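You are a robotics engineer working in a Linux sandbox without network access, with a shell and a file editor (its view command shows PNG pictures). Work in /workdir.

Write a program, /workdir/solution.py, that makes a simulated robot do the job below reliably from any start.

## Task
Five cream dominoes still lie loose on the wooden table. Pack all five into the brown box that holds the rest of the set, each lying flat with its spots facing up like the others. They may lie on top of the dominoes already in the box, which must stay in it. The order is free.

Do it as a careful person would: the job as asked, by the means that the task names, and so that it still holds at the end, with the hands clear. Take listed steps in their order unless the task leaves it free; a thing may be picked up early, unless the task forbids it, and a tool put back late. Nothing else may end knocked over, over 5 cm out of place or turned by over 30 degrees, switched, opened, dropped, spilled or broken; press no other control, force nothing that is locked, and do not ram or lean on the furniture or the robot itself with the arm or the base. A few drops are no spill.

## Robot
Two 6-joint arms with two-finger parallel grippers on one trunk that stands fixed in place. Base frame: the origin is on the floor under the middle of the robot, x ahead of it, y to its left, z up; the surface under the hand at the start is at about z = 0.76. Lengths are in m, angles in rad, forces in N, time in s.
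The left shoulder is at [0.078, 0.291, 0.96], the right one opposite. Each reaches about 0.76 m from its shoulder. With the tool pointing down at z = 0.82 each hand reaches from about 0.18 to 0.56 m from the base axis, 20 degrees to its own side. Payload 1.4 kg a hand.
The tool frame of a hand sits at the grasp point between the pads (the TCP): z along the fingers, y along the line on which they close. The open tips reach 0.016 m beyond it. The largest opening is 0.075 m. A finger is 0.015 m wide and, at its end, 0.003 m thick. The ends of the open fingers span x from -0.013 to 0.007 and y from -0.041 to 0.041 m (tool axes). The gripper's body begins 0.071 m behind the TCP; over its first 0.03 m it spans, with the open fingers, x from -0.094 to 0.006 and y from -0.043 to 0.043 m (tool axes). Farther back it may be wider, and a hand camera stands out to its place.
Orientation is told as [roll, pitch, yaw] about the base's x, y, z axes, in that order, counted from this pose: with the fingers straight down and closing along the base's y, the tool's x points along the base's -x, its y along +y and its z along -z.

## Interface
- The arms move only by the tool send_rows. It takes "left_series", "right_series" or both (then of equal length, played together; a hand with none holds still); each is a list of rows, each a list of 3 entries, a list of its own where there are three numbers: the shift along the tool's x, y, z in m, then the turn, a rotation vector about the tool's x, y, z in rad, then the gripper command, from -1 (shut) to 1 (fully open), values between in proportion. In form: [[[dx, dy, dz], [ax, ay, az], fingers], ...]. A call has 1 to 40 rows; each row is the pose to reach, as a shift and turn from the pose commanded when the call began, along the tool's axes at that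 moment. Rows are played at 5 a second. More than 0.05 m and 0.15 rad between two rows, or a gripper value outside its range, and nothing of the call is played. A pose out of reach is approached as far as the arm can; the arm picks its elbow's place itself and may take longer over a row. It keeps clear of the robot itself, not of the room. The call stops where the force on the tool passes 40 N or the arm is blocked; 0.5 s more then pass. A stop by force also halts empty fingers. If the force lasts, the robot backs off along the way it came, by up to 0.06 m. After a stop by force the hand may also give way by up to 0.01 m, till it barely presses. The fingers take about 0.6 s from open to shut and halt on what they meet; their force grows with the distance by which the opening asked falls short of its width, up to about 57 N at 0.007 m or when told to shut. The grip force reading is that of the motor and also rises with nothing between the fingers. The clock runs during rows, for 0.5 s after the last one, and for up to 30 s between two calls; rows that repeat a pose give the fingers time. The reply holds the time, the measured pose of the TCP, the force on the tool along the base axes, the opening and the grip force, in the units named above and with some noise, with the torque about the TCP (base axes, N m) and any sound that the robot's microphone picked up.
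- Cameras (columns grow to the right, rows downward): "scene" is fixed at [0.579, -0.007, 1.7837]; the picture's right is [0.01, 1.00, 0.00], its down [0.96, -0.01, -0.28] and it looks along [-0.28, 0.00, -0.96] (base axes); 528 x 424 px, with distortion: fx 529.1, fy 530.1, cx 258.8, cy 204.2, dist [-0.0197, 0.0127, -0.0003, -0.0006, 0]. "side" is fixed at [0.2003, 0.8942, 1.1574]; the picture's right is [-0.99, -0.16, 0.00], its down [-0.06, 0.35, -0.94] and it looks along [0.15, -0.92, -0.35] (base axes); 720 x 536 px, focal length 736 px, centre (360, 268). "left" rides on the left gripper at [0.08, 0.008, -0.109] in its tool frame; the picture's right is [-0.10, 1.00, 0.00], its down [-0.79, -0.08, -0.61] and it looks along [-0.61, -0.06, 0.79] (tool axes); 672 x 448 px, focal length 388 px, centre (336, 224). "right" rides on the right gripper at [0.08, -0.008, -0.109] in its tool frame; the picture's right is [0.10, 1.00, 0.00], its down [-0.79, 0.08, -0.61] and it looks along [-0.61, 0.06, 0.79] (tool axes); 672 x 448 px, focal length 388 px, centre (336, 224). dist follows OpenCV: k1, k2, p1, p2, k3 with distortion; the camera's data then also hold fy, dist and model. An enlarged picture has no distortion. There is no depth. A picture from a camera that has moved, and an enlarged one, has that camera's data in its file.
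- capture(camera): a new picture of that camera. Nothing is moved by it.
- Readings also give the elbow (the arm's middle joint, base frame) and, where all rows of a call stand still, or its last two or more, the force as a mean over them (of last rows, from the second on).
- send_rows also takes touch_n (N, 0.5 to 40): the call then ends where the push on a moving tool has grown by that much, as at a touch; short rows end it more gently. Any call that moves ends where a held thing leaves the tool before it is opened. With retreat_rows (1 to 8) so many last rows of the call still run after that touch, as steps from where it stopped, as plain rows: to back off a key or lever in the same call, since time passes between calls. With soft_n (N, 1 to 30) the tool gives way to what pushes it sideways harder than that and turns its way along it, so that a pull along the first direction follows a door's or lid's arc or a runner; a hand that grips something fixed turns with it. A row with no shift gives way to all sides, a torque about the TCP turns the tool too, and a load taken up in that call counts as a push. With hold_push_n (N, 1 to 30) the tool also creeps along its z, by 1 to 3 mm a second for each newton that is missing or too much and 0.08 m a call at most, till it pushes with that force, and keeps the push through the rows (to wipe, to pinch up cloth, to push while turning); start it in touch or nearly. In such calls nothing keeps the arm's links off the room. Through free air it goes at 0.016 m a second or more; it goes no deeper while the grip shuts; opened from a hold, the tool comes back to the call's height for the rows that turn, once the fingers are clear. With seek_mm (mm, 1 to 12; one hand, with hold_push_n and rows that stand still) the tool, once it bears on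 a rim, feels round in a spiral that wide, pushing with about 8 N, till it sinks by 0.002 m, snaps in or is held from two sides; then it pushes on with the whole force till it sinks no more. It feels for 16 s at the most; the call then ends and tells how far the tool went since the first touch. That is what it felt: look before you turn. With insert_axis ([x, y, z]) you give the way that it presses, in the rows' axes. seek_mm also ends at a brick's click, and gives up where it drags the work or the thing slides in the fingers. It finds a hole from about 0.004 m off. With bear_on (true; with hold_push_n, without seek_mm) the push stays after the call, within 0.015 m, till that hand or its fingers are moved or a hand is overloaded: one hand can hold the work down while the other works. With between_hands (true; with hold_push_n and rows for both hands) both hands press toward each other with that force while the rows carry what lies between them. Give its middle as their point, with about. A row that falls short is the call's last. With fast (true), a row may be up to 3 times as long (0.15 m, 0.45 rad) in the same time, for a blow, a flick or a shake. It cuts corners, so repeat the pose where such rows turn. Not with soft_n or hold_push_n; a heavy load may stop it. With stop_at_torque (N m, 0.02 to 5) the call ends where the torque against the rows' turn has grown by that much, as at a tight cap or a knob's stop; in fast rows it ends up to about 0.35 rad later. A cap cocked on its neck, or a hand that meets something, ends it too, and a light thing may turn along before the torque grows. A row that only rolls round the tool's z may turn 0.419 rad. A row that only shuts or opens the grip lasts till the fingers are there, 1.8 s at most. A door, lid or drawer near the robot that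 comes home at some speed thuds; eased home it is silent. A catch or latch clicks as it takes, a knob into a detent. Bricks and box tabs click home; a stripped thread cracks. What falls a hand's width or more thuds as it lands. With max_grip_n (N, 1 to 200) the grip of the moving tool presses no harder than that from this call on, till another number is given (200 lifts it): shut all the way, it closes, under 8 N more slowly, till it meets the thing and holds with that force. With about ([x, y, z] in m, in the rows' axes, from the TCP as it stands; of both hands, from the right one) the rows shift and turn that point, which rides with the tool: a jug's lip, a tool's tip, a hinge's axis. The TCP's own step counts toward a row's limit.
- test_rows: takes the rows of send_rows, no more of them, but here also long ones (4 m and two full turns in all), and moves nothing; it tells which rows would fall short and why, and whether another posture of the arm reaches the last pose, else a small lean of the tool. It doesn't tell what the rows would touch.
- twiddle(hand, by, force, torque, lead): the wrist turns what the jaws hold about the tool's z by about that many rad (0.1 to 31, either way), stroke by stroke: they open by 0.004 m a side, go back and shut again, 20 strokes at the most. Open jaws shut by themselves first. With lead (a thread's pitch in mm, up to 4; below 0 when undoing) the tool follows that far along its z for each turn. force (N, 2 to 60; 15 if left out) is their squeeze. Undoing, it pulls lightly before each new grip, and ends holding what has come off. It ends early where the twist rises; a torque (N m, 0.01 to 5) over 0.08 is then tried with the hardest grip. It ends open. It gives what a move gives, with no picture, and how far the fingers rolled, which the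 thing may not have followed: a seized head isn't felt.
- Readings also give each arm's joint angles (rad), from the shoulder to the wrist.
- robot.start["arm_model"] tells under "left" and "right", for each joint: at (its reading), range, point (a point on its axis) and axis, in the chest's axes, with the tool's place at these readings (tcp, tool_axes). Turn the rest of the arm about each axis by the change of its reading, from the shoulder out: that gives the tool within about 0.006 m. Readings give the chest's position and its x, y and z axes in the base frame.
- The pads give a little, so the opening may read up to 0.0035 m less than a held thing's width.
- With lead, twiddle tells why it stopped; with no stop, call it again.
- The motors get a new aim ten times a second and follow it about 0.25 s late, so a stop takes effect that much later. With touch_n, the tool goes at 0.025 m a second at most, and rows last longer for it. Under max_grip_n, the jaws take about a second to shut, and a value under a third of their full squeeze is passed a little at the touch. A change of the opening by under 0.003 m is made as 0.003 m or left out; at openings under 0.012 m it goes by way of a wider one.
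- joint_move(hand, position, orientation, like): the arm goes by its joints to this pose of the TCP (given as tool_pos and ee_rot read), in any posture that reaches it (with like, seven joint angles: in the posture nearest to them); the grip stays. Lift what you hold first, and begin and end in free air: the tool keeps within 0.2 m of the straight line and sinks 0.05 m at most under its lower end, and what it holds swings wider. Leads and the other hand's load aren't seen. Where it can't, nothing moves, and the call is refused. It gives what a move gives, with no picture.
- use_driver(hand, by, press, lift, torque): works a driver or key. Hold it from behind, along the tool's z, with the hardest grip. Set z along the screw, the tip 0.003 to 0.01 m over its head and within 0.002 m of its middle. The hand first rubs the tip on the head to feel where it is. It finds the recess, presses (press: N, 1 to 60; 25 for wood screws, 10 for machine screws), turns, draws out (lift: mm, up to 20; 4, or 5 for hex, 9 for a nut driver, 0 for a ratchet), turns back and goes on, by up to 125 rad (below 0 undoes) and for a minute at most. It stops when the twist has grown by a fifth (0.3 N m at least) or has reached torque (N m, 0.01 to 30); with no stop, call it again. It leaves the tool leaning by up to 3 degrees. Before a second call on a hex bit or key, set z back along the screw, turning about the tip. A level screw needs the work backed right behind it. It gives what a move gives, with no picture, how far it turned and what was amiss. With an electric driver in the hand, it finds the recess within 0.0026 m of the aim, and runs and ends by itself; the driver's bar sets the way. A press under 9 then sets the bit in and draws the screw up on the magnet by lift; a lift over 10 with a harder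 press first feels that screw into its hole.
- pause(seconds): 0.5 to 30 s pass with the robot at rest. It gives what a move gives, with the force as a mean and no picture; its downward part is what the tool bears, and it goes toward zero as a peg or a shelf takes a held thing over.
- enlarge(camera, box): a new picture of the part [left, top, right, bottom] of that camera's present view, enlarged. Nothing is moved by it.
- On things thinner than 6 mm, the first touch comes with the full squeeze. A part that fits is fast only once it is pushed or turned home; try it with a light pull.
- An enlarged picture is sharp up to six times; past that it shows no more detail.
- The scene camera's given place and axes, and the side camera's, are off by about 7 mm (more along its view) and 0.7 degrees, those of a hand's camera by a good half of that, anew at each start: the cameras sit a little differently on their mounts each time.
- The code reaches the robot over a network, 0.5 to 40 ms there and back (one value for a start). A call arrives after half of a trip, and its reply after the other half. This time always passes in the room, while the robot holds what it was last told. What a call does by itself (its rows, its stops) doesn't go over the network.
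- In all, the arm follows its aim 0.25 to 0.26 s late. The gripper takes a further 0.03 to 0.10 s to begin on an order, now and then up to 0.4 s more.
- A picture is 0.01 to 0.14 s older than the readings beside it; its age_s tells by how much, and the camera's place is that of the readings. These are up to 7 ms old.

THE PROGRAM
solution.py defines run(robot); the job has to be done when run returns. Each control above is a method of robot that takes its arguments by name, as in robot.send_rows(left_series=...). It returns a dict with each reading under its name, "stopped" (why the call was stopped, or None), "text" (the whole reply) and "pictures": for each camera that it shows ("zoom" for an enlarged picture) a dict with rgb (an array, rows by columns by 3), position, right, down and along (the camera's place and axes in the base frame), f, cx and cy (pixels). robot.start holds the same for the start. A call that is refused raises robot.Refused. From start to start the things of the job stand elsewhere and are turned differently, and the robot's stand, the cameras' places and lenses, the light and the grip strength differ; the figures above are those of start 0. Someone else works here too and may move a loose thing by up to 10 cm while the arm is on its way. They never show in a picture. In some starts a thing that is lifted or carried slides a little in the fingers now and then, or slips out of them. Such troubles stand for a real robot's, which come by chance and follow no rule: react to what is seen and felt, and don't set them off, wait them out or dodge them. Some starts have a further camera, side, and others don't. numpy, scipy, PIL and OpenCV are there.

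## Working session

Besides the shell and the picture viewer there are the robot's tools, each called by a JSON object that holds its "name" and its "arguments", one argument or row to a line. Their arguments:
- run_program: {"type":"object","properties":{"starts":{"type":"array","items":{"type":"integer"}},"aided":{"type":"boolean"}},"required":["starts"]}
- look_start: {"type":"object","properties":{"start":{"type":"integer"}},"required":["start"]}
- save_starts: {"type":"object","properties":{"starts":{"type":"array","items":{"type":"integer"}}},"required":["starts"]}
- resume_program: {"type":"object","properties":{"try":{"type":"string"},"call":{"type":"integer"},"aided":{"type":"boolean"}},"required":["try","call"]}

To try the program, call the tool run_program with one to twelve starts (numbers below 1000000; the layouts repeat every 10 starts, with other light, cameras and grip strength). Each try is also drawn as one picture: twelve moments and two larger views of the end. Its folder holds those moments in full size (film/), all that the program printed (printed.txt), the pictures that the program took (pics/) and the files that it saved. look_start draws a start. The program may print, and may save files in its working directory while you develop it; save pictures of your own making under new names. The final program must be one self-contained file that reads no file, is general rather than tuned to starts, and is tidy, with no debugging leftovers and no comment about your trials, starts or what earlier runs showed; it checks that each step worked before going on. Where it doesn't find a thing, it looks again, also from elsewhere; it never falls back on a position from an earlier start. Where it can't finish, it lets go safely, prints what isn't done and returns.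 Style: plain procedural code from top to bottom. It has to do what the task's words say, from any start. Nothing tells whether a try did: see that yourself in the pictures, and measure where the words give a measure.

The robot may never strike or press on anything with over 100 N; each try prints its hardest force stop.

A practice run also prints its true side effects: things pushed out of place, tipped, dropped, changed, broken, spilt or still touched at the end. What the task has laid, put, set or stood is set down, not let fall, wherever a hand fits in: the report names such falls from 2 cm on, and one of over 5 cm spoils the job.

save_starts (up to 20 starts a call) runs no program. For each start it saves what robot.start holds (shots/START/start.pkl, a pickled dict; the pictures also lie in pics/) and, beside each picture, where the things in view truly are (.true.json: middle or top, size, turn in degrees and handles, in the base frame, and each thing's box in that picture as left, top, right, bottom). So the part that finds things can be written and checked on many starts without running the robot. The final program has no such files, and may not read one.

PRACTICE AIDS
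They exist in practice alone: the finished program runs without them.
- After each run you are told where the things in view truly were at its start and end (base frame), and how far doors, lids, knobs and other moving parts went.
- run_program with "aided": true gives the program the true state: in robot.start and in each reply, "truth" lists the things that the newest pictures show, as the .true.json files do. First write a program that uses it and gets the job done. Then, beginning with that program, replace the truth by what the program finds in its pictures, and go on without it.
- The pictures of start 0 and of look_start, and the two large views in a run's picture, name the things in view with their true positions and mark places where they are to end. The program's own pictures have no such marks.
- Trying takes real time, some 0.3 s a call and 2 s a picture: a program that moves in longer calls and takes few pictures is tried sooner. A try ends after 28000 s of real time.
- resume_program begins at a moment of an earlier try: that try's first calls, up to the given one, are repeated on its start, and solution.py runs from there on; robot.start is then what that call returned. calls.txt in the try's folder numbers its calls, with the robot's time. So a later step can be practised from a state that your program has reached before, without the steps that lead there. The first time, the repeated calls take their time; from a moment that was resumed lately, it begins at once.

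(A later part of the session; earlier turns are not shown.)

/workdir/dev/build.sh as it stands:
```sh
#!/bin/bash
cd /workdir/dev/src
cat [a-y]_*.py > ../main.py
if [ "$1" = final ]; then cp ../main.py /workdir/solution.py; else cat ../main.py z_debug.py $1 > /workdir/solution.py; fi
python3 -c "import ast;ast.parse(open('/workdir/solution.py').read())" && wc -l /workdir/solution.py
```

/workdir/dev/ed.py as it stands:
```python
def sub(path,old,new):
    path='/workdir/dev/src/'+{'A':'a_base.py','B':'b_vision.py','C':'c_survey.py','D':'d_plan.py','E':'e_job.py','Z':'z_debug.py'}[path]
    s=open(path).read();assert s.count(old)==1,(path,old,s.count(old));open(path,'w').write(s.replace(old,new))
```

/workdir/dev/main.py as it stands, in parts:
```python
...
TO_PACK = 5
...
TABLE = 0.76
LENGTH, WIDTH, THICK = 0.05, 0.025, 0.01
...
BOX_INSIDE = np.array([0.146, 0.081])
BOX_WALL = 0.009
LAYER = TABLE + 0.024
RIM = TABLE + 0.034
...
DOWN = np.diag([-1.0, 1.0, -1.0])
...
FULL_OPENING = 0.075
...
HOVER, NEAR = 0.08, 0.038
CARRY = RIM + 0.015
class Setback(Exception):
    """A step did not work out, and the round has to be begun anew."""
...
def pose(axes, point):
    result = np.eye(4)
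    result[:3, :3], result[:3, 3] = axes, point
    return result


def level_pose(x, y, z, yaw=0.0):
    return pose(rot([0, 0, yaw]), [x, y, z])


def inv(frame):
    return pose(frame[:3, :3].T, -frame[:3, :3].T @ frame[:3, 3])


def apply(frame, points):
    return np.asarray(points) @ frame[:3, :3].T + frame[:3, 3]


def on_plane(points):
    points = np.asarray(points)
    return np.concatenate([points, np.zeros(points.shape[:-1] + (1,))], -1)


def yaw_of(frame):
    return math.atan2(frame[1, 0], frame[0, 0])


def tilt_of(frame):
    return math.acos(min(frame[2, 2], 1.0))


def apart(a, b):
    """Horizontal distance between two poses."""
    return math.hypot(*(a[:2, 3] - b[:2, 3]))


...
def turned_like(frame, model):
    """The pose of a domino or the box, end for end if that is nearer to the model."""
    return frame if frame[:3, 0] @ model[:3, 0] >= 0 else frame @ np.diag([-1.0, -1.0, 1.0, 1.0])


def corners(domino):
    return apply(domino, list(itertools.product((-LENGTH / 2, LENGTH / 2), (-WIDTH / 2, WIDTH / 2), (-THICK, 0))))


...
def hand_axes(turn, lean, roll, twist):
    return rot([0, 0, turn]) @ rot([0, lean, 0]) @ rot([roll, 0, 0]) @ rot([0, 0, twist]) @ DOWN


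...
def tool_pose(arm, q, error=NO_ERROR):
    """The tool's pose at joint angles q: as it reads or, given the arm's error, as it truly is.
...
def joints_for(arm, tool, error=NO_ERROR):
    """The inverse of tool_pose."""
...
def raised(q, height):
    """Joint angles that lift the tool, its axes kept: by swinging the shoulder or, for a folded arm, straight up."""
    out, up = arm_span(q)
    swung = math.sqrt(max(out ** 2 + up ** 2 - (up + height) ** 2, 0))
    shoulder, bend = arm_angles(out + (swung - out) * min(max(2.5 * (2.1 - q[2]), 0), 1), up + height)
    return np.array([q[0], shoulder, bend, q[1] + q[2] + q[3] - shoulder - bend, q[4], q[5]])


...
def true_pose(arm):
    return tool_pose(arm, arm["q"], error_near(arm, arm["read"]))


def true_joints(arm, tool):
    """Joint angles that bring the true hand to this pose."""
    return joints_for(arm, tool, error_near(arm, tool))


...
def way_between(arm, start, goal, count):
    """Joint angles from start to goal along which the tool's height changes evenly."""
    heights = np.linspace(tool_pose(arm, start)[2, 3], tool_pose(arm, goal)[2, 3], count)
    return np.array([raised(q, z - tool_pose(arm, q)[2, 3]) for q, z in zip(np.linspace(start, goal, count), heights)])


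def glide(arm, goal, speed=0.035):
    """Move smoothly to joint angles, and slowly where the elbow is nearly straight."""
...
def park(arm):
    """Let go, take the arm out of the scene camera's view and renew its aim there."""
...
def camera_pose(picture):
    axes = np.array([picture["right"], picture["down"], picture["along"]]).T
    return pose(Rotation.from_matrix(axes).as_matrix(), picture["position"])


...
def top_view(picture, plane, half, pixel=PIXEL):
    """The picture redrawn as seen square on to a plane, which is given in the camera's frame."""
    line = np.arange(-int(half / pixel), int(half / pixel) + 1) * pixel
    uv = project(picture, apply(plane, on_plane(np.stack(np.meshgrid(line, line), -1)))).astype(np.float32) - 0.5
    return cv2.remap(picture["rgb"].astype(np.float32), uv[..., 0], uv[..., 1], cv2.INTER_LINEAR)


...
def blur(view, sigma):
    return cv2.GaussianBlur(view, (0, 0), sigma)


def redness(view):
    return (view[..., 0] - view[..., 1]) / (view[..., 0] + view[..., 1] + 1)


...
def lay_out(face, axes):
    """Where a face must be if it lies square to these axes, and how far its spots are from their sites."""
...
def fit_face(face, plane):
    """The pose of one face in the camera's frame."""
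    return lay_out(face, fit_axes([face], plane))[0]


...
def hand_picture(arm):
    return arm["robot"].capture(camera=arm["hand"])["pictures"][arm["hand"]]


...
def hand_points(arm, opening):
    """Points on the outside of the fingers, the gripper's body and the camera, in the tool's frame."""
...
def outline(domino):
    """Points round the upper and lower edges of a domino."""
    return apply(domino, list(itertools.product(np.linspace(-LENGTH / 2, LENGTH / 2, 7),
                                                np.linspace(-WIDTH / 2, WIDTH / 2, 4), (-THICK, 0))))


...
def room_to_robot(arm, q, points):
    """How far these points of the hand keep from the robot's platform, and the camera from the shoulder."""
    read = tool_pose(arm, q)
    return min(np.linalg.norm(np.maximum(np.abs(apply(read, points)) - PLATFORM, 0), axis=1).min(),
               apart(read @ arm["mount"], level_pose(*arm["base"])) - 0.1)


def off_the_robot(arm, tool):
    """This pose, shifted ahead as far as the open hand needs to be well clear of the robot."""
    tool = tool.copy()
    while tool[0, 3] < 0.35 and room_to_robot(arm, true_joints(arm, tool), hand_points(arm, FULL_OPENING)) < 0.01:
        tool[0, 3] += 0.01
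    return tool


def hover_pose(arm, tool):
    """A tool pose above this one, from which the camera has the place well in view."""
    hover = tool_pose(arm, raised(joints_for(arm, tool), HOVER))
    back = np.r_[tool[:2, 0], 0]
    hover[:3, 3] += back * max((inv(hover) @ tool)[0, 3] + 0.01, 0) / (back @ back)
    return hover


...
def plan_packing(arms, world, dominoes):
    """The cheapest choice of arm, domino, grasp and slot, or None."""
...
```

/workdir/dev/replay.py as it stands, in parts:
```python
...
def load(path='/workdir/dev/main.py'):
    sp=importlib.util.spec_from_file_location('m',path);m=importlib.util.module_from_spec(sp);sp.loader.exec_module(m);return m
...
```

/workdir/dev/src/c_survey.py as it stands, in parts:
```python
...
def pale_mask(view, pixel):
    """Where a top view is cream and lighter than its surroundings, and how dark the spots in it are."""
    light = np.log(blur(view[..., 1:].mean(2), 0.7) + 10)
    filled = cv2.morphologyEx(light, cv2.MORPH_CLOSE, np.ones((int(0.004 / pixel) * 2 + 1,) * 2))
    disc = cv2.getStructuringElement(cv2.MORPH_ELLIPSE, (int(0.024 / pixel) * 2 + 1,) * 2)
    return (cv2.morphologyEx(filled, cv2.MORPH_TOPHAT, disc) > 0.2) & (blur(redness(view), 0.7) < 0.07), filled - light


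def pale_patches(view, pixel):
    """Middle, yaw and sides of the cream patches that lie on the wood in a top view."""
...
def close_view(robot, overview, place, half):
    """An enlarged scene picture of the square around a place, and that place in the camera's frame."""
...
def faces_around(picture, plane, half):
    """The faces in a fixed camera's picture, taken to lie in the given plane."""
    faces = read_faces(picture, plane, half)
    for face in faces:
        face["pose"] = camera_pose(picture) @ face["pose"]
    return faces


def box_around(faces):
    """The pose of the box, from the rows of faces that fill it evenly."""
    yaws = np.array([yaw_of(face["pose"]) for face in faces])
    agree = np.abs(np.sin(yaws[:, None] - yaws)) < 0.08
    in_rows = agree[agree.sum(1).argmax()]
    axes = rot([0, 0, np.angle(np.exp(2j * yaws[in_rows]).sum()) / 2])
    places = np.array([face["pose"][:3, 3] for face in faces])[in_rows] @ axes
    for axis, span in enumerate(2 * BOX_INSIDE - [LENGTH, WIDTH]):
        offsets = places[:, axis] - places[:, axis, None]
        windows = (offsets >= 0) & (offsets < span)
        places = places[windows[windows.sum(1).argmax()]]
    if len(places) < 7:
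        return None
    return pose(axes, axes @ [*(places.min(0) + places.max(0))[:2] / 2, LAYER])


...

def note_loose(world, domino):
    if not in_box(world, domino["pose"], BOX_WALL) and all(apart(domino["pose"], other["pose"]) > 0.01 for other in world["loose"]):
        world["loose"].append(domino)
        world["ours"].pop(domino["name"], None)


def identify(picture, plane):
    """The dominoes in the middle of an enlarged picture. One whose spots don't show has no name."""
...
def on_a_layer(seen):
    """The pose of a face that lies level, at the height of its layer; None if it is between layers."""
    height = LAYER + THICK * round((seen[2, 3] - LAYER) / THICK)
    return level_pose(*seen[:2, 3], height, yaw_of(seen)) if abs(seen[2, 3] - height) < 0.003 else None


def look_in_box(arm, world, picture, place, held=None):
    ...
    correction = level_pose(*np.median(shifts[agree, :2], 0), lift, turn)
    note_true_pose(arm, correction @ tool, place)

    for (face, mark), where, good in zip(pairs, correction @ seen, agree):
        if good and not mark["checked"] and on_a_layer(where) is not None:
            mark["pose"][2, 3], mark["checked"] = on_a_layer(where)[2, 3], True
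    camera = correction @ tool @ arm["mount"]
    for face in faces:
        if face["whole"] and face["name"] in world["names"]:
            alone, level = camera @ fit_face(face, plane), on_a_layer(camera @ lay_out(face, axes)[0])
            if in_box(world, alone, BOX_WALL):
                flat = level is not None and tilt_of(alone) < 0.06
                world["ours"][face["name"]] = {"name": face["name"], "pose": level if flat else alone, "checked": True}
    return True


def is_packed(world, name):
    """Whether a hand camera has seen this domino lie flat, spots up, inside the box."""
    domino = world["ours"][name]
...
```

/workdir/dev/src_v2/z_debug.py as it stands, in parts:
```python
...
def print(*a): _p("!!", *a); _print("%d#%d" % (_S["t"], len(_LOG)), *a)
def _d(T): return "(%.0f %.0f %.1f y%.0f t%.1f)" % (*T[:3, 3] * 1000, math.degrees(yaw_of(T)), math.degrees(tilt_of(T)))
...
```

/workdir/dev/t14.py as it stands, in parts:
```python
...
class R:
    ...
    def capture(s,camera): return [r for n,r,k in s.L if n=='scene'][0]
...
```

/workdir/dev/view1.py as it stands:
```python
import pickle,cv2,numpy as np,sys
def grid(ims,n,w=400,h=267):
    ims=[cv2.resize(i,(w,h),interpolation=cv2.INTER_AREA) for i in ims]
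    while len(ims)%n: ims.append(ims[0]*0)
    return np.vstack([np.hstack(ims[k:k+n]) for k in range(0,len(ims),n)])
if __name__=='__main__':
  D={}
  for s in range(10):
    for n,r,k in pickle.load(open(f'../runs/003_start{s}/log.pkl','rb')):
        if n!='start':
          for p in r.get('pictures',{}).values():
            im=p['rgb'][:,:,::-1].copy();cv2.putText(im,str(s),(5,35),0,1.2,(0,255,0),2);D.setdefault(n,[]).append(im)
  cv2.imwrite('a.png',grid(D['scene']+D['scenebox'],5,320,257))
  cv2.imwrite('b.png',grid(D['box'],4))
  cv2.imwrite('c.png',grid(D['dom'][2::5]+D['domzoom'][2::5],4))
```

```bash
cd /workdir/dev && cat > e3.py <<'E'
from ed import sub
import re
s=open('src/c_survey.py').read()
a=s.index('def box_around(faces):');b=s.index('def note_loose(')
s=s[:a]+'''def box_around(picture, faces):
    """The pose of the box, from the way its faces lie and from the cream that fills it evenly."""
    yaws = np.array([yaw_of(face["pose"]) for face in faces])
    agree = np.abs(np.sin(yaws[:, None] - yaws)) < 0.08
    yaw = np.angle(np.exp(2j * yaws[agree[agree.sum(1).argmax()]]).sum()) / 2
    frame, pixel = level_pose(*np.median([face["pose"][:2, 3] for face in faces], 0), LAYER, yaw), 0.001
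    view = blur(top_view(picture, inv(camera_pose(picture)) @ frame, 0.26, pixel), 0.7)
    pale = np.where(redness(view) < 0.07, view.mean(2), 0)
    cream = ndimage.binary_closing(pale > 0.6 * np.percentile(pale[210:-210, 210:-210], 85), np.ones((7, 7)))
    cover = blur(cv2.blur(np.float32(cream), (2 * np.round(BOX_FILL / pixel).astype(int) + 1).tolist()), 2)
    return frame @ level_pose(*(np.array(cv2.minMaxLoc(cover)[3]) - (len(view) - 1) / 2) * pixel, 0)


def find_box(robot, overview, places):
    """The pose of the box, which is near one of these places, and the faces around it."""
    for place in places:
        for _ in range(3):
            picture, plane = close_view(robot, overview, place, 0.19)
            faces = faces_around(picture, plane, 0.19)
            if len(faces) <= TO_PACK:
                break
            box = box_around(picture, faces)
            if apart(box, place) < 0.04:
                return box, faces
            place = level_pose(*box[:3, 3])
    raise Setback("the box is not to be seen")


def in_box(world, place, margin=0.0):
    return (np.abs(apply(inv(world["box"]), place[:3, 3])[:2]) < BOX_INSIDE + margin).all()


def note_cell(world, name, where, checked):
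    """Add a face of the set to the map, if it lies in line with the box and its place is free."""
    in_line = abs(math.sin(yaw_of(where) - yaw_of(world["box"]))) < 0.1
    if in_line and all(apart(cell["pose"], where) > 0.02 or not cell["checked"] for cell in world["cells"].values()):
        world["cells"].setdefault(name, {"name": name, "pose": where, "checked": checked})


def map_box(world, box, faces):
    """Renew the box's pose and the map of the faces in it. Heights come from the hand cameras."""
    if world["box"] is not None:
        box = turned_like(box, world["box"])
        for known in [*world["cells"].values(), *world["ours"].values()]:
            known["pose"] = box @ inv(world["box"]) @ known["pose"]
    world["box"] = box
    for face in faces:
        name, where = face["name"], face["pose"]
        if not face["whole"] or not in_box(world, where, BOX_WALL):
            continue
        if name in world["names"]:
            if name not in world["ours"] or apart(world["ours"][name]["pose"], where) > 0.012:
                world["ours"][name] = {"name": name, "pose": where @ level_pose(0, 0, THICK), "checked": False}
        elif name in world["cells"] and apart(world["cells"][name]["pose"], where) < 0.015:
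            world["cells"][name]["pose"] = level_pose(*where[:2, 3], world["cells"][name]["pose"][2, 3], yaw_of(where))
        else:
            note_cell(world, name, where, False)


def survey(robot, world):
    """Find the box, where spots are densest, and the loose dominoes with the scene camera."""
    overview = robot.capture(camera="scene")["pictures"]["scene"]
    middle, pixel = level_pose(0.45, 0, TABLE + THICK), 0.002
    view = top_view(overview, inv(camera_pose(overview)) @ middle, 0.66, pixel)
    pale, spots = pale_mask(view, pixel)
    density = blur(ndimage.binary_closing(pale, iterations=3) * spots, 0.05 / pixel)
    peaks = np.argwhere((density > 0) & (density == ndimage.maximum_filter(density, 41)))
    peaks = (peaks[np.argsort(-density[tuple(peaks.T)])[:3], ::-1] - (len(view) - 1) / 2) * pixel
    map_box(world, *find_box(robot, overview, [middle @ level_pose(*peak, LAYER - TABLE - THICK) for peak in peaks]))
    earlier, world["loose"] = world["loose"], []
    for patch, _ in pale_patches(view, pixel):
        place = middle @ patch
        if in_box(world, place, 0.003) or not 0.17 < place[0, 3] < 0.9:
            continue
        same = [domino for domino in earlier if domino["name"] and apart(domino["pose"], place) < 0.003
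                and abs(math.sin(yaw_of(domino["pose"]) - yaw_of(place))) < 0.08]
        for domino in same or identify(*close_view(robot, overview, place, 0.07)):
            note_loose(world, domino)


'''+s[b:]
open('src/c_survey.py','w').write(s)
sub('A','BOX_WALL = 0.009\n','BOX_FILL = np.array([0.133, 0.064])\nBOX_WALL = 0.009\n')
sub('C','''        if face["whole"] and face["name"] in world["names"]:
            alone, level = camera @ fit_face(face, plane), on_a_layer(camera @ lay_out(face, axes)[0])
            if in_box(world, alone, BOX_WALL):
                flat = level is not None and tilt_of(alone) < 0.06
                world["ours"][face["name"]] = {"name": face["name"], "pose": level if flat else alone, "checked": True}
''','''        alone, level = camera @ fit_face(face, plane), on_a_layer(camera @ lay_out(face, axes)[0])
        flat = level is not None and tilt_of(alone) < 0.06
        if not face["whole"] or not in_box(world, alone, BOX_WALL):
            continue
        if face["name"] in world["names"]:
            world["ours"][face["name"]] = {"name": face["name"], "pose": level if flat else alone, "checked": True}
        elif flat and level[2, 3] <= LAYER:
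            note_cell(world, face["name"], level, True)
''')
E
python3 e3.py && ./build.sh && cat > t24.py <<'E'
import glob,re,numpy as np
for f in sorted(glob.glob('../runs/01[5-9]_start*/trace.txt')):
    prev=None;mx=[];fails=0
    for l in open(f):
        if 'plan_packing' in l: prev=None
        m=re.search(r'look_at_held (\w+) \[([^\]]*)\] pitch (\S+) roll (\S+)',l)
        if m:
            if m.group(1)!='True': fails+=1;continue
            v=np.r_[[float(x) for x in m.group(2).split()],float(m.group(3))]
            if prev is not None: mx.append(np.abs(v-prev))
            prev=v
    if mx: print(f[8:19],np.max(mx,0).round(1),'unseen',fails)
E
python3 t24.py
```

```text
1291 /workdir/solution.py
015_start20 [0.3 0.  0.5 0.4] unseen 0
015_start21 [0.3 0.1 1.3 3.4] unseen 0
015_start22 [0.8 0.1 1.  1.5] unseen 1
015_start23 [0.1 0.1 0.1 0.1] unseen 2
015_start24 [0.2 0.1 0.2 0.2] unseen 1
015_start25 [0.3 0.  0.4 0.3] unseen 0
015_start26 [0.2 0.  0.6 1.8] unseen 3
015_start27 [0.2 0.  0.2 0.2] unseen 0
015_start28 [0.3 0.  0.5 0.1] unseen 3
015_start29 [0.2 0.  0.8 2. ] unseen 0
018_start21 [0.3 0.  2.1 4.4] unseen 1
018_start29 [0.2 0.  1.  2.7] unseen 0
019_start30 [0.1 0.  0.2 0.2] unseen 0
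019_start31 [0.2 0.  0.3 0.1] unseen 1
019_start32 [1.1 0.2 1.5 1. ] unseen 1
019_start33 [0.2 0.  0.2 0.1] unseen 3
019_start34 [0.1 0.1 0.1 0.2] unseen 1
019_start35 [0.3 0.1 0.6 0.4] unseen 0
019_start36 [0.4 0.  0.6 0.3] unseen 2
019_start37 [0.1 0.  0.2 0.1] unseen 0
019_start38 [0.3 0.1 1.5 3.1] unseen 2
019_start39 [0.2 0.1 1.4 2.4] unseen 0
```

```bash
cd /workdir/dev && cat > src/z_drop.py <<'E'

# fault injection: the fingers open for a moment during some carries
_rng = np.random.default_rng(int(time.time() * 1000) % 2 ** 31); _N = {"n": 0}
_send = send
def send(arm, aims):
    if arm["opening"] == 0 and len(aims) > 9 and _N["n"] < 3 and apart(tool_pose(arm, aims[-1]), arm["read"]) > 0.08 and not _N.get("skip"):
        k = int(_rng.uniform(0.25, 0.85) * len(aims)); _N["n"] += 1; _N["skip"] = True
        _send(arm, aims[:k]); arm["opening"] = arm["width"] + 0.008
        _send(arm, aims[k:k + 2]); arm["opening"] = 0
        print("INJECT at", _d(true_pose(arm)))
        return _send(arm, aims[k + 2:] or aims[-1:])
    return _send(arm, aims)
_po = pack_one
def pack_one(world, job):
    _N["skip"] = _N.get("last", False); _N["last"] = not _N["skip"]
    return _po(world, job)
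E
./build.sh z_drop.py
```

```text
1307 /workdir/solution.py
```

{"name": "run_program", "arguments": {
  "starts": [35,0,3,6,8]
}}

```text
start 35: the program ran to its end; ended at 411 s after 244 calls; force stops 0; side effects: none; picture: runs/020_start35/film.png
truly, at the start (base frame, m): double nine domino middle [0.28, -0.122, 0.765], turned -124.0 degrees; domino box top [0.41, 0.077, 0.764], turned -89.0 degrees; nine six domino middle [0.555, -0.192, 0.765], turned 91.0 degrees; six three domino middle [0.563, 0.115, 0.765], turned -150.0 degrees; eight three domino middle [0.33, 0.392, 0.765], turned -17.0 degrees; eight one domino middle [0.338, 0.292, 0.765], turned 98.0 degrees; nine seven domino middle [0.36, -0.032, 0.779], turned -89.0 degrees; nine four domino middle [0.395, -0.032, 0.779], turned -89.0 degrees; double seven domino middle [0.36, -0.031, 0.769], turned -89.0 degrees; eight six domino middle [0.394, -0.032, 0.769], turned -89.0 degrees; seven two domino middle [0.359, 0.022, 0.779], turned -89.0 degrees; six five domino middle [0.394, 0.023, 0.779], turned -89.0 degrees; nine eight domino middle [0.36, 0.023, 0.769], turned -89.0 degrees; eight blank domino middle [0.429, -0.031, 0.769], turned -89.0 degrees; nine five domino middle [0.394, 0.023, 0.769], turned -89.0 degrees; double three domino middle [0.428, 0.024, 0.779], turned -89.0 degrees
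truly, at the end (base frame, m): double nine domino middle [0.427, 0.076, 0.789], turned -89.0 degrees; domino box top [0.41, 0.077, 0.764], turned -89.0 degrees; nine six domino middle [0.396, -0.03, 0.789], turned 91.0 degrees; six three domino middle [0.361, 0.129, 0.789], turned 91.0 degrees; eight three domino middle [0.393, 0.187, 0.789], turned -89.0 degrees; eight one domino middle [0.428, 0.185, 0.789], turned 102.0 degrees
76#48 INJECT at (379 -51 824.8 y-93 t179.8)
77#50 Setback: the domino is not between the fingers
177#103 INJECT at (426 119 828.9 y93 t179.9)
179#105 Setback: the domino is not between the fingers
285#166 INJECT at (430 -65 829.0 y-90 t174.7)
287#168 Setback: the domino is not between the fingers
410#244 All five dominoes are packed.

start 0: the program ran to its end; ended at 342 s after 197 calls; force stops 0; side effects: nine six domino was let fall 4 cm into its place; eight one domino was let fall 2 cm into its place; picture: runs/020_start0/film.png
truly, at the start (base frame, m): double nine domino middle [0.292, -0.307, 0.765], turned -77.0 degrees; domino box top [0.369, 0.031, 0.764], turned -80.0 degrees; nine six domino middle [0.521, -0.163, 0.765], turned -122.0 degrees; six three domino middle [0.536, 0.132, 0.765], turned 149.0 degrees; eight three domino middle [0.413, 0.37, 0.765], turned -47.0 degrees; eight one domino middle [0.351, 0.235, 0.765], turned 89.0 degrees; nine seven domino middle [0.337, -0.084, 0.779], turned -80.0 degrees; nine four domino middle [0.371, -0.078, 0.779], turned -80.0 degrees; double seven domino middle [0.337, -0.084, 0.769], turned -80.0 degrees; seven two domino middle [0.328, -0.031, 0.779], turned -80.0 degrees; eight six domino middle [0.37, -0.079, 0.769], turned -80.0 degrees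; six five domino middle [0.362, -0.025, 0.779], turned -80.0 degrees; nine eight domino middle [0.328, -0.03, 0.769], turned -80.0 degrees; eight blank domino middle [0.404, -0.072, 0.769], turned -80.0 degrees; nine five domino middle [0.361, -0.025, 0.769], turned -80.0 degrees; double three domino middle [0.395, -0.019, 0.779], turned -80.0 degrees
truly, at the end (base frame, m): double nine domino middle [0.395, -0.017, 0.789], turned 100.0 degrees; domino box top [0.369, 0.031, 0.764], turned -80.0 degrees; nine six domino middle [0.415, -0.079, 0.779], turned -85.0 degrees; six three domino middle [0.371, -0.079, 0.789], turned 100.0 degrees; eight three domino middle [0.35, 0.028, 0.789], turned -81.0 degrees; eight one domino middle [0.364, 0.108, 0.789], turned 96.0 degrees
71#43 INJECT at (445 197 827.3 y117 t179.4)
74#45 Setback: the domino is not between the fingers
163#97 INJECT at (371 -85 827.5 y-85 t175.0)
164#99 Setback: the domino is not between the fingers
265#154 INJECT at (345 62 826.5 y97 t174.9)
267#156 Setback: the domino is not between the fingers
341#197 All five dominoes are packed.

start 3: the program ran to its end; ended at 455 s after 261 calls; force stops 0; side effects: domino tipped; double nine domino was let fall 2 cm into its place; six three domino was let fall 2 cm into its place; picture: runs/020_start3/film.png
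truly, at the start (base frame, m): double nine domino middle [0.383, -0.364, 0.765], turned 163.0 degrees; domino box top [0.404, -0.019, 0.764], turned -51.0 degrees; nine six domino middle [0.476, -0.345, 0.765], turned -17.0 degrees; six three domino middle [0.656, -0.008, 0.765], turned -8.0 degrees; eight three domino middle [0.374, 0.312, 0.765], turned 92.0 degrees; eight one domino middle [0.289, 0.297, 0.765], turned 8.0 degrees; double five domino middle [0.349, 0.075, 0.779], turned -51.0 degrees; five one domino middle [0.375, 0.097, 0.769], turned -51.0 degrees; double one domino middle [0.349, 0.076, 0.769], turned -51.0 degrees; seven blank domino middle [0.323, 0.054, 0.779], turned -51.0 degrees; four two domino middle [0.323, 0.054, 0.769], turned -51.0 degrees; four blank domino middle [0.383, 0.034, 0.779], turned -51.0 degrees; three blank domino middle [0.41, 0.055, 0.769], turned -51.0 degrees; five four domino middle [0.383, 0.033, 0.769], turned -51.0 degrees; seven six domino middle [0.296, 0.032, 0.779], turned -51.0 degrees; four three domino middle [0.356, 0.012, 0.779], turned -51.0 degrees
truly, at the end (base frame, m): double nine domino middle [0.452, -0.076, 0.789], turned 132.0 degrees; domino box top [0.404, -0.019, 0.764], turned -51.0 degrees; nine six domino middle [0.323, 0.055, 0.789], turned 130.0 degrees; six three domino middle [0.526, -0.059, 0.776], turned -51.0 degrees; eight three domino middle [0.39, -0.031, 0.789], turned -51.0 degrees; eight one domino middle [0.383, 0.032, 0.789], turned -51.0 degrees
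55#33 Setback: the domino has gone
128#84 INJECT at (437 -50 827.9 y130 t179.9)
129#86 Setback: the domino is not between the fingers
230#145 INJECT at (400 240 827.5 y-124 t176.0)
237#148 Setback: the domino is not between the fingers
339#212 INJECT at (464 -37 830.6 y141 t135.2)
341#214 Setback: the domino is not between the fingers
455#261 Not done: only 4 of 5 dominoes are seen packed.

start 6: the program ran to its end; ended at 355 s after 222 calls; force stops 0; side effects: none; picture: runs/020_start6/film.png
truly, at the start (base frame, m): double nine domino middle [0.272, -0.285, 0.765], turned -104.0 degrees; domino box top [0.432, -0.024, 0.764], turned 73.0 degrees; nine six domino middle [0.438, -0.285, 0.765], turned 158.0 degrees; six three domino middle [0.598, -0.09, 0.765], turned 7.0 degrees; eight three domino middle [0.49, 0.248, 0.765], turned 10.0 degrees; eight one domino middle [0.269, 0.323, 0.765], turned 11.0 degrees; double five domino middle [0.385, -0.122, 0.779], turned 73.0 degrees; five one domino middle [0.351, -0.112, 0.769], turned 73.0 degrees; double one domino middle [0.384, -0.122, 0.769], turned 73.0 degrees; four blank domino middle [0.4, -0.071, 0.779], turned 73.0 degrees; seven blank domino middle [0.417, -0.132, 0.779], turned 73.0 degrees; three blank domino middle [0.367, -0.06, 0.769], turned 73.0 degrees; nine one domino middle [0.414, 0.094, 0.769], turned 73.0 degrees; five four domino middle [0.4, -0.07, 0.769], turned 73.0 degrees; four two domino middle [0.417, -0.132, 0.769], turned 73.0 degrees; four three domino middle [0.433, -0.081, 0.779], turned 73.0 degrees
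truly, at the end (base frame, m): double nine domino middle [0.448, -0.144, 0.789], turned -107.0 degrees; domino box top [0.432, -0.024, 0.764], turned 73.0 degrees; nine six domino middle [0.402, -0.093, 0.789], turned -114.0 degrees; six three domino middle [0.479, 0.076, 0.789], turned 73.0 degrees; eight three domino middle [0.414, -0.019, 0.789], turned -107.0 degrees; eight one domino middle [0.497, 0.012, 0.789], turned -107.0 degrees
71#44 INJECT at (404 -66 825.4 y-109 t179.7)
73#46 Setback: the domino is not between the fingers
175#106 INJECT at (480 111 826.1 y79 t179.2)
177#108 Setback: the domino is not between the fingers
353#222 All five dominoes are packed.

start 8: the program ran to its end; ended at 437 s after 288 calls; force stops 0; side effects: none; picture: runs/020_start8/film.png
truly, at the start (base frame, m): double nine domino middle [0.314, -0.221, 0.765], turned -28.0 degrees; domino box top [0.547, 0.048, 0.764], turned 14.0 degrees; nine six domino middle [0.398, -0.294, 0.765], turned -164.0 degrees; six three domino middle [0.568, -0.142, 0.765], turned 169.0 degrees; eight three domino middle [0.478, 0.363, 0.765], turned 102.0 degrees; eight one domino middle [0.322, 0.254, 0.765], turned 124.0 degrees; five one domino middle [0.43, 0.072, 0.769], turned 14.0 degrees; double five domino middle [0.438, 0.039, 0.779], turned 14.0 degrees; double one domino middle [0.438, 0.039, 0.769], turned 14.0 degrees; seven blank domino middle [0.446, 0.007, 0.779], turned 14.0 degrees; seven six domino middle [0.454, -0.027, 0.779], turned 14.0 degrees; four two domino middle [0.446, 0.006, 0.769], turned 14.0 degrees; three blank domino middle [0.483, 0.085, 0.769], turned 14.0 degrees; four blank domino middle [0.49, 0.051, 0.779], turned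 14.0 degrees; nine two domino middle [0.454, -0.027, 0.769], turned 14.0 degrees; five four domino middle [0.491, 0.052, 0.769], turned 14.0 degrees
truly, at the end (base frame, m): double nine domino middle [0.546, 0.065, 0.789], turned 14.0 degrees; domino box top [0.547, 0.048, 0.764], turned 14.0 degrees; nine six domino middle [0.457, -0.026, 0.789], turned -166.0 degrees; six three domino middle [0.501, 0.014, 0.789], turned -167.0 degrees; eight three domino middle [0.437, 0.039, 0.789], turned -167.0 degrees; eight one domino middle [0.558, -0.002, 0.789], turned -167.0 degrees
77#43 INJECT at (407 120 829.7 y165 t179.2)
79#45 Setback: the domino is not between the fingers
99#58 Setback: the domino has gone
131#81 INJECT at (436 81 831.1 y-176 t179.0)
133#83 Setback: the domino is not between the fingers
215#139 INJECT at (452 -216 827.5 y-165 t175.3)
217#141 Setback: the domino is not between the fingers
434#288 All five dominoes are packed.
```

```bash
cd /workdir/dev && tail -22 ../runs/020_start3/trace.txt | cut -c1-200; python3 - <<'E'
import pickle,cv2
from view1 import grid
st,L=pickle.load(open('../runs/020_start3/log.pkl','rb'))
ims=[]
for k in range(214,len(L)):
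    if L[k][0] in('capture','enlarge'):
        im=list(L[k][2]['pictures'].values())[0]['rgb'][:,:,::-1].copy();cv2.putText(im,str(k+1),(5,30),0,1,(0,255,0),2);ims.append(im)
print(len(ims))
cv2.imwrite('a.png',grid([ims[1]]+ims[-5:],3,480,340))
E
```

```text
[321.2 #197] settle n=1 miss [ 0.5 -0.2 -0.3]
[321.2 #198] look_at (6, 3) unclear (647 -4 770.0 y172 t0.0) tool-in-dom [ 7.  -2.4 29.7] err [-8.4 10.1 -4.3] [ 1.3 -1.5 -0.1] bend 0.53
[327.1 #203] settle n=4 miss [-0.1  0.6  0.6]
[327.1 #204] look_at (6, 3) unclear (647 -4 770.0 y172 t0.0) tool-in-dom [ 5.  -2.1 -7.4] err [-8.4 10.1 -4.3] [ 1.3 -1.5 -0.1] bend 0.52
[335.8 #209] settle n=3 miss [-0.5 -0.7 -0.1]
[335.8 #210] look_at_held False [-2.5  0.  14.5] pitch -45.0 roll 0.0 w0.0239
[339.2 #212] !! INJECT at (464 -37 830.6 y141 t135.2)
[341.8 #214] !! Setback: the domino is not between the fingers
[352.8 #220] survey box (397 -12 784.0 y-51 t0.0) faces 20 loose []
[371.1 #230] look_in_box True err [-6.1 12.6 -1.6] [ 1.1 -1.5  0.5] bend 1.03 tipz 876.0 checked 20 ours ['(382 -25 794.0 y129 t0.0)']
[376.3 #232] look_in_box True err [-5.9 13.8 -0.7] [ 1.3 -1.7  0.4] bend 0.89 tipz 877.5 checked 20 ours ['(382 -26 794.0 y129 t0.0)']
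[384.8 #234] look_in_box True err [-8.3 10.5 -2.4] [ 1.  -1.2  0.3] bend 0.86 tipz 874.0 checked 20 ours ['(382 -26 794.0 y129 t0.0)']
[391.3 #236] look_in_box True err [-5.9 13.7 -1.4] [ 1.3 -1.7  0.3] bend 1.33 tipz 874.9 checked 20 ours ['(382 -26 794.0 y-51 t0.0)']
[395.9 #238] look_in_box True err [-8.1 11.  -2.2] [ 1.2 -1.3  0.4] bend 0.72 tipz 878.0 checked 20 ours ['(382 -26 794.0 y129 t0.0)']
[423.4 #251] look_in_box True err [-9.   5.1 -0.2] [-0.3 -2.4 -4.1] bend 1.16 tipz 878.2 checked 20 ours ['(382 -26 794.0 y129 t0.0)']
[428.5 #253] look_in_box True err [-9.1  5.2  0.5] [-0.1 -2.1 -3.9] bend 1.00 tipz 878.7 checked 20 ours ['(382 -26 794.0 y-51 t0.0)']
[436.8 #255] look_in_box True err [-9.1  0.4 -0.7] [-0.2 -2.2 -4. ] bend 1.01 tipz 875.9 checked 20 ours ['(382 -25 794.0 y-51 t0.0)']
[443.3 #257] look_in_box True err [-9.1  5.2  0.5] [-0.1 -2.1 -3.9] bend 1.42 tipz 878.3 checked 20 ours ['(382 -25 794.0 y129 t0.0)']
[447.8 #259] look_in_box True err [-7.9  5.9 -1.2] [-0.2 -2.5 -4.1] bend 0.86 tipz 876.6 checked 20 ours ['(382 -26 794.0 y129 t0.0)']
[455.0 #261] plan_packing none
[455.0 #261] !! Not done: only 4 of 5 dominoes are seen packed.
[455.0 #261] end
20
```

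View /workdir/dev/a.png

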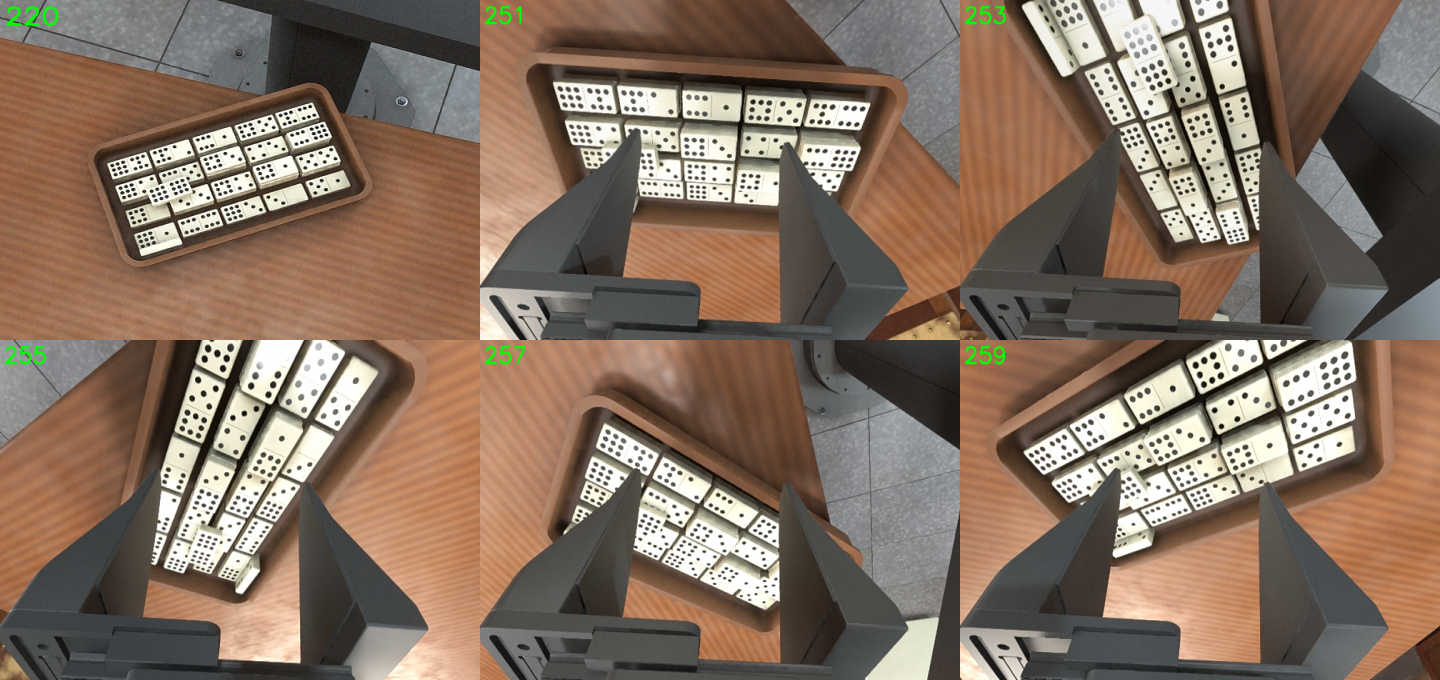

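```bash
cd /workdir/dev && cat > t25.py <<'E'
import glob,re,numpy as np,math
from main import *
def gap(box,d):
    P=apply(inv(box),outline(d))[:,:2]
    return np.linalg.norm(np.maximum(np.abs(P)-BOX_INSIDE-BOX_WALL,0),axis=1).min()
n=0
for f in sorted(glob.glob('../runs/0*_start*/trace.txt')):
    if '/020_' in f: continue
    pos={};n+=1
    for l in open(f):
        m=re.search(r'survey box \((\S+) (\S+) \S+ y(\S+)',l)
        if m: box=level_pose(float(m[1])/1e3,float(m[2])/1e3,LAYER,math.radians(float(m[3])))
        if 'survey' in l or 'look_at ' in l:
            for m in re.finditer(r'\((\d, \d)\)(?:, \'| \w+ )\((\S+) (\S+) \S+ y(\S+)',l):
                p=np.array([float(m[i]) for i in (2,3,4)])
                if m[1] in pos and np.hypot(*(p-pos[m[1]])[:2])>12:
                    print(f[8:19],m[1],pos[m[1]],'->',p,'d=%.0f'%np.hypot(*(p-pos[m[1]])[:2]),'gap %.0f'%(1000*gap(box,level_pose(p[0]/1e3,p[1]/1e3,.77,math.radians(p[2])))))
                pos[m[1]]=p
print(n)
E
python3 t25.py
```

```text
008_start5/ 8, 3 [332. 379. -17.] -> [382. 410. -23.] d=59 gap 170
009_start1/ 8, 1 [318. 395. -36.] -> [243. 411. -29.] d=77 gap 215
009_start10 9, 9 [ 281. -311.  -76.] -> [ 304. -358.  -73.] d=52 gap 192
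009_start3/ 8, 1 [ 281.  303. -173.] -> [ 294.  229. -173.] d=75 gap 73
009_start9/ 9, 6 [ 326. -298.    5.] -> [ 403. -242. -165.] d=95 gap 154
011_start13 6, 3 [655. -15. 172.] -> [640. -48. 174.] d=36 gap 56
011_start3/ 6, 3 [647.  -4. 172.] -> [625. -53. 172.] d=54 gap 38
014_start13 6, 3 [657. -18.  -8.] -> [611.  56.  -7.] d=87 gap 99
015_start21 6, 3 [595. -25. -18.] -> [527.  36. -27.] d=91 gap 7
015_start25 8, 3 [344. 383. 163.] -> [311. 448. 162.] d=73 gap 202
015_start26 9, 9 [ 253. -277. -104.] -> [ 322. -340.  -98.] d=93 gap 153
015_start27 9, 9 [ 283. -169.   -3.] -> [ 354. -119.    9.] d=87 gap 46
015_start29 9, 9 [ 346. -405.  -23.] -> [ 410. -395.  -27.] d=65 gap 278
015_start29 8, 1 [245. 215.  66.] -> [228. 240. 122.] d=30 gap 149
019_start30 9, 9 [ 293. -303.  -77.] -> [ 321. -356.  -82.] d=60 gap 196
019_start32 8, 1 [321. 418. 157.] -> [325. 444. 157.] d=26 gap 197
019_start32 9, 6 [ 586. -123.  129.] -> [563. -40. 121.] d=86 gap 36
019_start36 8, 3 [484. 237.  11.] -> [ 567.  237. -175.] d=83 gap 125
46
```

```bash
cd /workdir/dev && cat > t26.py <<'E'
import pickle,json,glob,copy,sys,time
from main import *
w3,arms=pickle.load(open('w3.pkl','rb'))
for a in arms: a['errors']=[]
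LAY={0:((.369,.031,-80),[(.292,-.307,-77),(.521,-.163,-122),(.536,.132,149),(.413,.37,-47),(.351,.235,89)]),
1:((.348,.048,41),[(.286,-.291,75),(.413,-.304,108),(.6,-.02,161),(.41,.404,-59),(.331,.393,144)]),
2:((.404,.083,-88),[(.321,-.281,63),(.582,-.114,-51),(.573,.089,-125),(.504,.277,-40),(.314,.431,-23)]),
3:((.404,-.019,-51),[(.383,-.364,163),(.476,-.345,-17),(.656,-.008,-8),(.374,.312,92),(.289,.297,8)]),
4:((.415,.048,57),[(.417,-.194,-116),(.563,-.281,25),(.65,-.131,174),(.453,.317,119),(.352,.371,-113)]),
5:((.41,.077,-89),[(.28,-.122,-124),(.555,-.192,91),(.563,.115,-150),(.33,.392,-17),(.338,.292,98)]),
6:((.432,-.024,73),[(.272,-.285,-104),(.438,-.285,158),(.598,-.09,7),(.49,.248,10),(.269,.323,11)]),
7:((.351,.069,-148),[(.289,-.164,-3),(.496,-.177,54),(.593,.097,131),(.367,.274,-2),(.384,.366,155)]),
8:((.547,.048,14),[(.314,-.221,-28),(.398,-.294,-164),(.568,-.142,169),(.478,.363,102),(.322,.254,124)]),
9:((.386,.016,11),[(.336,-.395,156),(.328,-.303,6),(.532,-.18,-67),(.519,.2,-136),(.24,.226,-122)])}
NAMES=[(9,9),(9,6),(6,3),(8,3),(8,1)]
def world_for(box):
    w=copy.deepcopy(w3);b3=turned_like(w3['box'],level_pose(0,0,0,math.radians(-51)))
    w['box']=level_pose(*box[:2],LAYER,math.radians(box[2]));w['ours']={};w['trouble']=[]
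    for c in w['cells'].values(): c['pose']=w['box']@inv(b3)@c['pose']
    return w
def gap(box,d):
    P=apply(inv(box),outline(d))[:,:2]
    return np.linalg.norm(np.maximum(np.abs(P)-BOX_INSIDE-BOX_WALL,0),axis=1).min()
def simulate(w,doms):
    w['loose']=[{'name':n,'pose':level_pose(x,y,.77,math.radians(a))} for n,(x,y,a) in zip(NAMES,doms)];jobs=[]
    while w['loose']:
        j=plan_packing(arms,w,w['loose'])
        if j is None: break
        jobs.append(j);w['loose']=[d for d in w['loose'] if d is not j['domino']]
        w['ours'][j['domino']['name']]={'name':j['domino']['name'],'pose':j['laying']['slot'],'checked':True}
    return jobs
if __name__=='__main__':
  rng=np.random.default_rng(int(sys.argv[1]));bad=0;N=int(sys.argv[2]);costs=[]
  for it in range(N):
    L=it%10;box,doms=LAY[L];w=world_for(box);doms=list(doms)
    while True:
        i=rng.integers(5);r=rng.uniform(.03,.1);a=rng.uniform(0,6.283);x,y,t=LAY[L][1][i]
        d=(x+r*math.cos(a),y+r*math.sin(a),t+rng.uniform(-12,12));P=level_pose(d[0],d[1],.77,math.radians(d[2]))
        if gap(w['box'],P)>0.003 and corners(P)[:,0].min()>0.21 and all(math.hypot(d[0]-o[0],d[1]-o[1])>0.05 for k,o in enumerate(doms) if k!=i): break
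    doms[i]=d
    # the moved one is planned last, with the box already holding four
    jobs=simulate(w,doms);costs.append(max(j['cost'] for j in jobs))
    if w['loose']:
        bad+=1
        for o in w['loose']: print('L',L,'left',o['name'],o['pose'][:2,3].round(3),'yaw %.0f'%math.degrees(yaw_of(o['pose'])),'gap %.0f'%(1000*gap(w['box'],o['pose'])),'reach %.3f'%min(apart(o['pose'],level_pose(*a['base'])) for a in arms),flush=True)
  print(bad,N,np.percentile(costs,[50,90,99]))
E
(timeout 560 python3 t26.py 1 200 > o1.txt &  timeout 560 python3 t26.py 2 200 > o2.txt; wait); cat o1.txt o2.txt
```

```text
L 3 left (6, 3) [ 0.717 -0.039] yaw -20 gap 125 reach 0.708
1 200 [3.84304543 6.87687293 9.30208606]
0 200 [ 3.84304543  6.95086653 10.47959521]
```

```bash
cd /workdir/dev && cat > t27.py <<'E'
from t26 import *
rng=np.random.default_rng(int(sys.argv[1]));bad=0;N=int(sys.argv[2]);paths=0;nj=0
def path_room(w,j):
    arm=j['arm'];g=j['domino']['pose']@j['grasp'];pts=hand_points(arm,j['width'])
    a=raised(true_joints(arm,g),CARRY-TABLE);b=raised(true_joints(arm,j['laying']['tool']),CARRY-LAYER)
    way=way_between(arm,a,b,15)
    r1=min(room_to_robot(arm,q,pts) for q in way)
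    rest=joints_for(arm,pose(hand_axes(1.2*arm['side'],0,0,0),arm["base"]+[0.08,0.21*arm["side"],0.04]))
    h=true_joints(arm,off_the_robot(arm,hover_pose(arm,g)));pts=hand_points(arm,FULL_OPENING)
    r2=min(room_to_robot(arm,q,pts) for q in way_between(arm,rest,h,15))
    r3=min(room_to_robot(arm,q,hand_points(arm,j['opening'])) for q in way_between(arm,h,raised(true_joints(arm,g),NEAR),6))
    r4=min(room_to_robot(arm,q,pts) for q in way_between(arm,raised(b,0.065),rest,15))
    return np.array([r1,r2,r3,r4])
for it in range(N):
    while True:
        box=(rng.uniform(.33,.56),rng.uniform(-.1,.1),rng.uniform(-180,180));w=world_for(box)
        c=apply(w['box'],on_plane([[.155,.09],[.155,-.09],[-.155,.09],[-.155,-.09]]))
        if c[:,0].min()>0.18: break
    off=rng.normal(0,0.008,2)
    for a in arms: a['errors']=[(np.eye(4),np.r_[off+rng.normal(0,.005,2),rng.normal(0,.004),rng.normal(0,.04,3)])]
    doms=[]
    while len(doms)<5:
        d=(rng.uniform(.22,.68),rng.uniform(-.5,.5),rng.uniform(-180,180));P=level_pose(d[0],d[1],.77,math.radians(d[2]))
        if gap(w['box'],P)>0.004 and corners(P)[:,0].min()>0.21 and min(apart(P,level_pose(*a['base'])) for a in arms)<0.665 and all(math.hypot(d[0]-o[0],d[1]-o[1])>0.055 for o in doms): doms.append(d)
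    jobs=simulate(w,doms)
    for j in jobs:
        r=path_room(w,j);nj+=1
        if r.min()<0.001: paths+=1;print('  path',j['arm']['hand'],j['domino']['pose'][:2,3].round(3),r.round(3),true_joints(j['arm'],j['domino']['pose']@j['grasp']).round(1),true_joints(j['arm'],j['laying']['tool']).round(1))
    if w['loose']:
        bad+=1
        for o in w['loose']: print('box',np.round(box,2),'left',o['pose'][:2,3].round(3),'yaw %.0f'%math.degrees(yaw_of(o['pose'])),'gap %.0f'%(1000*gap(w['box'],o['pose'])),'reach %.3f'%min(apart(o['pose'],level_pose(*a['base'])) for a in arms),'off',(off*1000).round(),flush=True)
print(bad,N,paths,nj)
E
(timeout 560 python3 t27.py 1 150 > o1.txt &  timeout 560 python3 t27.py 2 150 > o2.txt; wait); cat o1.txt o2.txt
```

```text
box [ 0.44 -0.09 50.88] left [ 0.623 -0.028] yaw -81 gap 7 reach 0.626 off [-10.  -5.]
box [ 5.100e-01  7.000e-02 -8.237e+01] left [ 0.238 -0.387] yaw 172 gap 333 reach 0.198 off [ 5. 11.]
box [5.00e-01 5.00e-02 9.77e+01] left [0.636 0.01 ] yaw -105 gap 18 reach 0.645 off [-13.  -4.]
3 150 0 747
  path right [ 0.349 -0.368] [0.026 0.013 0.001 0.045] [-0.4  0.2  2.4 -0.2  0.4  0.7] [0.6 1.1 0.6 0.5 0.3 0.4]
box [ 4.700e-01 -1.000e-02 -4.303e+01] left [0.237 0.193] yaw 5 gap 125 reach 0.207 off [  6. -18.]
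box [  0.38   0.05 -23.45] left [ 0.248 -0.378] yaw -44 gap 333 reach 0.203 off [ 2. -4.]
box [ 4.1000e-01  8.0000e-02 -1.6673e+02] left [0.24  0.327] yaw -7 gap 168 reach 0.182 off [15. -3.]
box [ 4.4000e-01 -9.0000e-02  1.2758e+02] left [ 0.671 -0.109] yaw -28 gap 64 reach 0.640 off [-1. -7.]
```

```bash
cd /workdir/dev && cat o1.txt o2.txt; ps aux | grep -c "t27.py"; wc -l ../solution.py; tail -5 ../solution.py; ls ../runs | tail -3
```

```text
box [ 0.44 -0.09 50.88] left [ 0.623 -0.028] yaw -81 gap 7 reach 0.626 off [-10.  -5.]
box [ 5.100e-01  7.000e-02 -8.237e+01] left [ 0.238 -0.387] yaw 172 gap 333 reach 0.198 off [ 5. 11.]
box [5.00e-01 5.00e-02 9.77e+01] left [0.636 0.01 ] yaw -105 gap 18 reach 0.645 off [-13.  -4.]
3 150 0 747
  path right [ 0.349 -0.368] [0.026 0.013 0.001 0.045] [-0.4  0.2  2.4 -0.2  0.4  0.7] [0.6 1.1 0.6 0.5 0.3 0.4]
box [ 4.700e-01 -1.000e-02 -4.303e+01] left [0.237 0.193] yaw 5 gap 125 reach 0.207 off [  6. -18.]
box [  0.38   0.05 -23.45] left [ 0.248 -0.378] yaw -44 gap 333 reach 0.203 off [ 2. -4.]
box [ 4.1000e-01  8.0000e-02 -1.6673e+02] left [0.24  0.327] yaw -7 gap 168 reach 0.182 off [15. -3.]
box [ 4.4000e-01 -9.0000e-02  1.2758e+02] left [ 0.671 -0.109] yaw -28 gap 64 reach 0.640 off [-1. -7.]
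1
1307 ../solution.py
    return _send(arm, aims)
_po = pack_one
def pack_one(world, job):
    _N["skip"] = _N.get("last", False); _N["last"] = not _N["skip"]
    return _po(world, job)
020_start35
020_start6
020_start8
```

```bash
cd /workdir/dev && cat > e4.py <<'E'
from ed import sub
sub('A','PLATFORM = np.array([0.17, 0.44, 0.87])','PLATFORM = np.array([0.165, 0.44, 0.87])')
sub('D','''level_pose(*arm["base"])) - 0.1)''','''level_pose(*arm["base"])) - 0.09)''')
sub('D','''hand_points(arm, FULL_OPENING)) < 0.01:''','''hand_points(arm, FULL_OPENING)) < 0.015:''')
sub('C','''def find_box(robot, overview, places):
    """The pose of the box, which is near one of these places, and the faces around it."""
''','''def find_box(robot, arms, overview, places):
    """The pose of the box and the faces around it: near one of these places, or else as a hand sees it from high up."""
''')
sub('C','''    raise Setback("the box is not to be seen")
''','''    for arm, x in itertools.product(arms, (0.33, 0.42)):
        glide(arm, joints_for(arm, pose(DOWN, [x, 0.03 * arm["side"], 0.96])), 0.045)
        picture = hand_picture(arm)
        faces = faces_around(picture, inv(camera_pose(picture)) @ level_pose(x + 0.05, 0, LAYER), 0.25)
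        park(arm)
        if len(faces) > 2 * TO_PACK:
            return box_around(picture, faces), faces
    raise Setback("the box is not to be seen")
''')
sub('C','def survey(robot, world):','def survey(robot, arms, world):')
sub('C','''    map_box(world, *find_box(robot, overview, [middle @ level_pose(*peak, LAYER - TABLE - THICK) for peak in peaks]))
''','''    box, faces = find_box(robot, arms, overview, [middle @ level_pose(*peak, LAYER - TABLE - THICK) for peak in peaks])
    if world["box"] is not None and apart(box, world["box"]) > 0.01:
        # The errors were measured against the box, so they are void once it has moved.
        for arm in arms:
            arm["errors"] = []
    map_box(world, box, faces)
''')
sub('E','    survey(robot, world)\n','    survey(robot, arms, world)\n')
sub('E','''        except Setback as setback:
            print("Setback:", setback)
            world["trouble"]''','''        except (Setback, robot.Refused) as setback:
            print("Setback:", setback)
            world["trouble"]''')
sub('Z','lambda r, robot, w: "box','lambda r, robot, arms, w: "box')
E
python3 e4.py && cat > src/z_nobox.py <<'E'

# fault injection: the scene camera is not used for the box
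_fb = find_box
def find_box(robot, arms, overview, places): return _fb(robot, arms, overview, [])
E
./build.sh z_nobox.py
```

```text
1307 /workdir/solution.py
```

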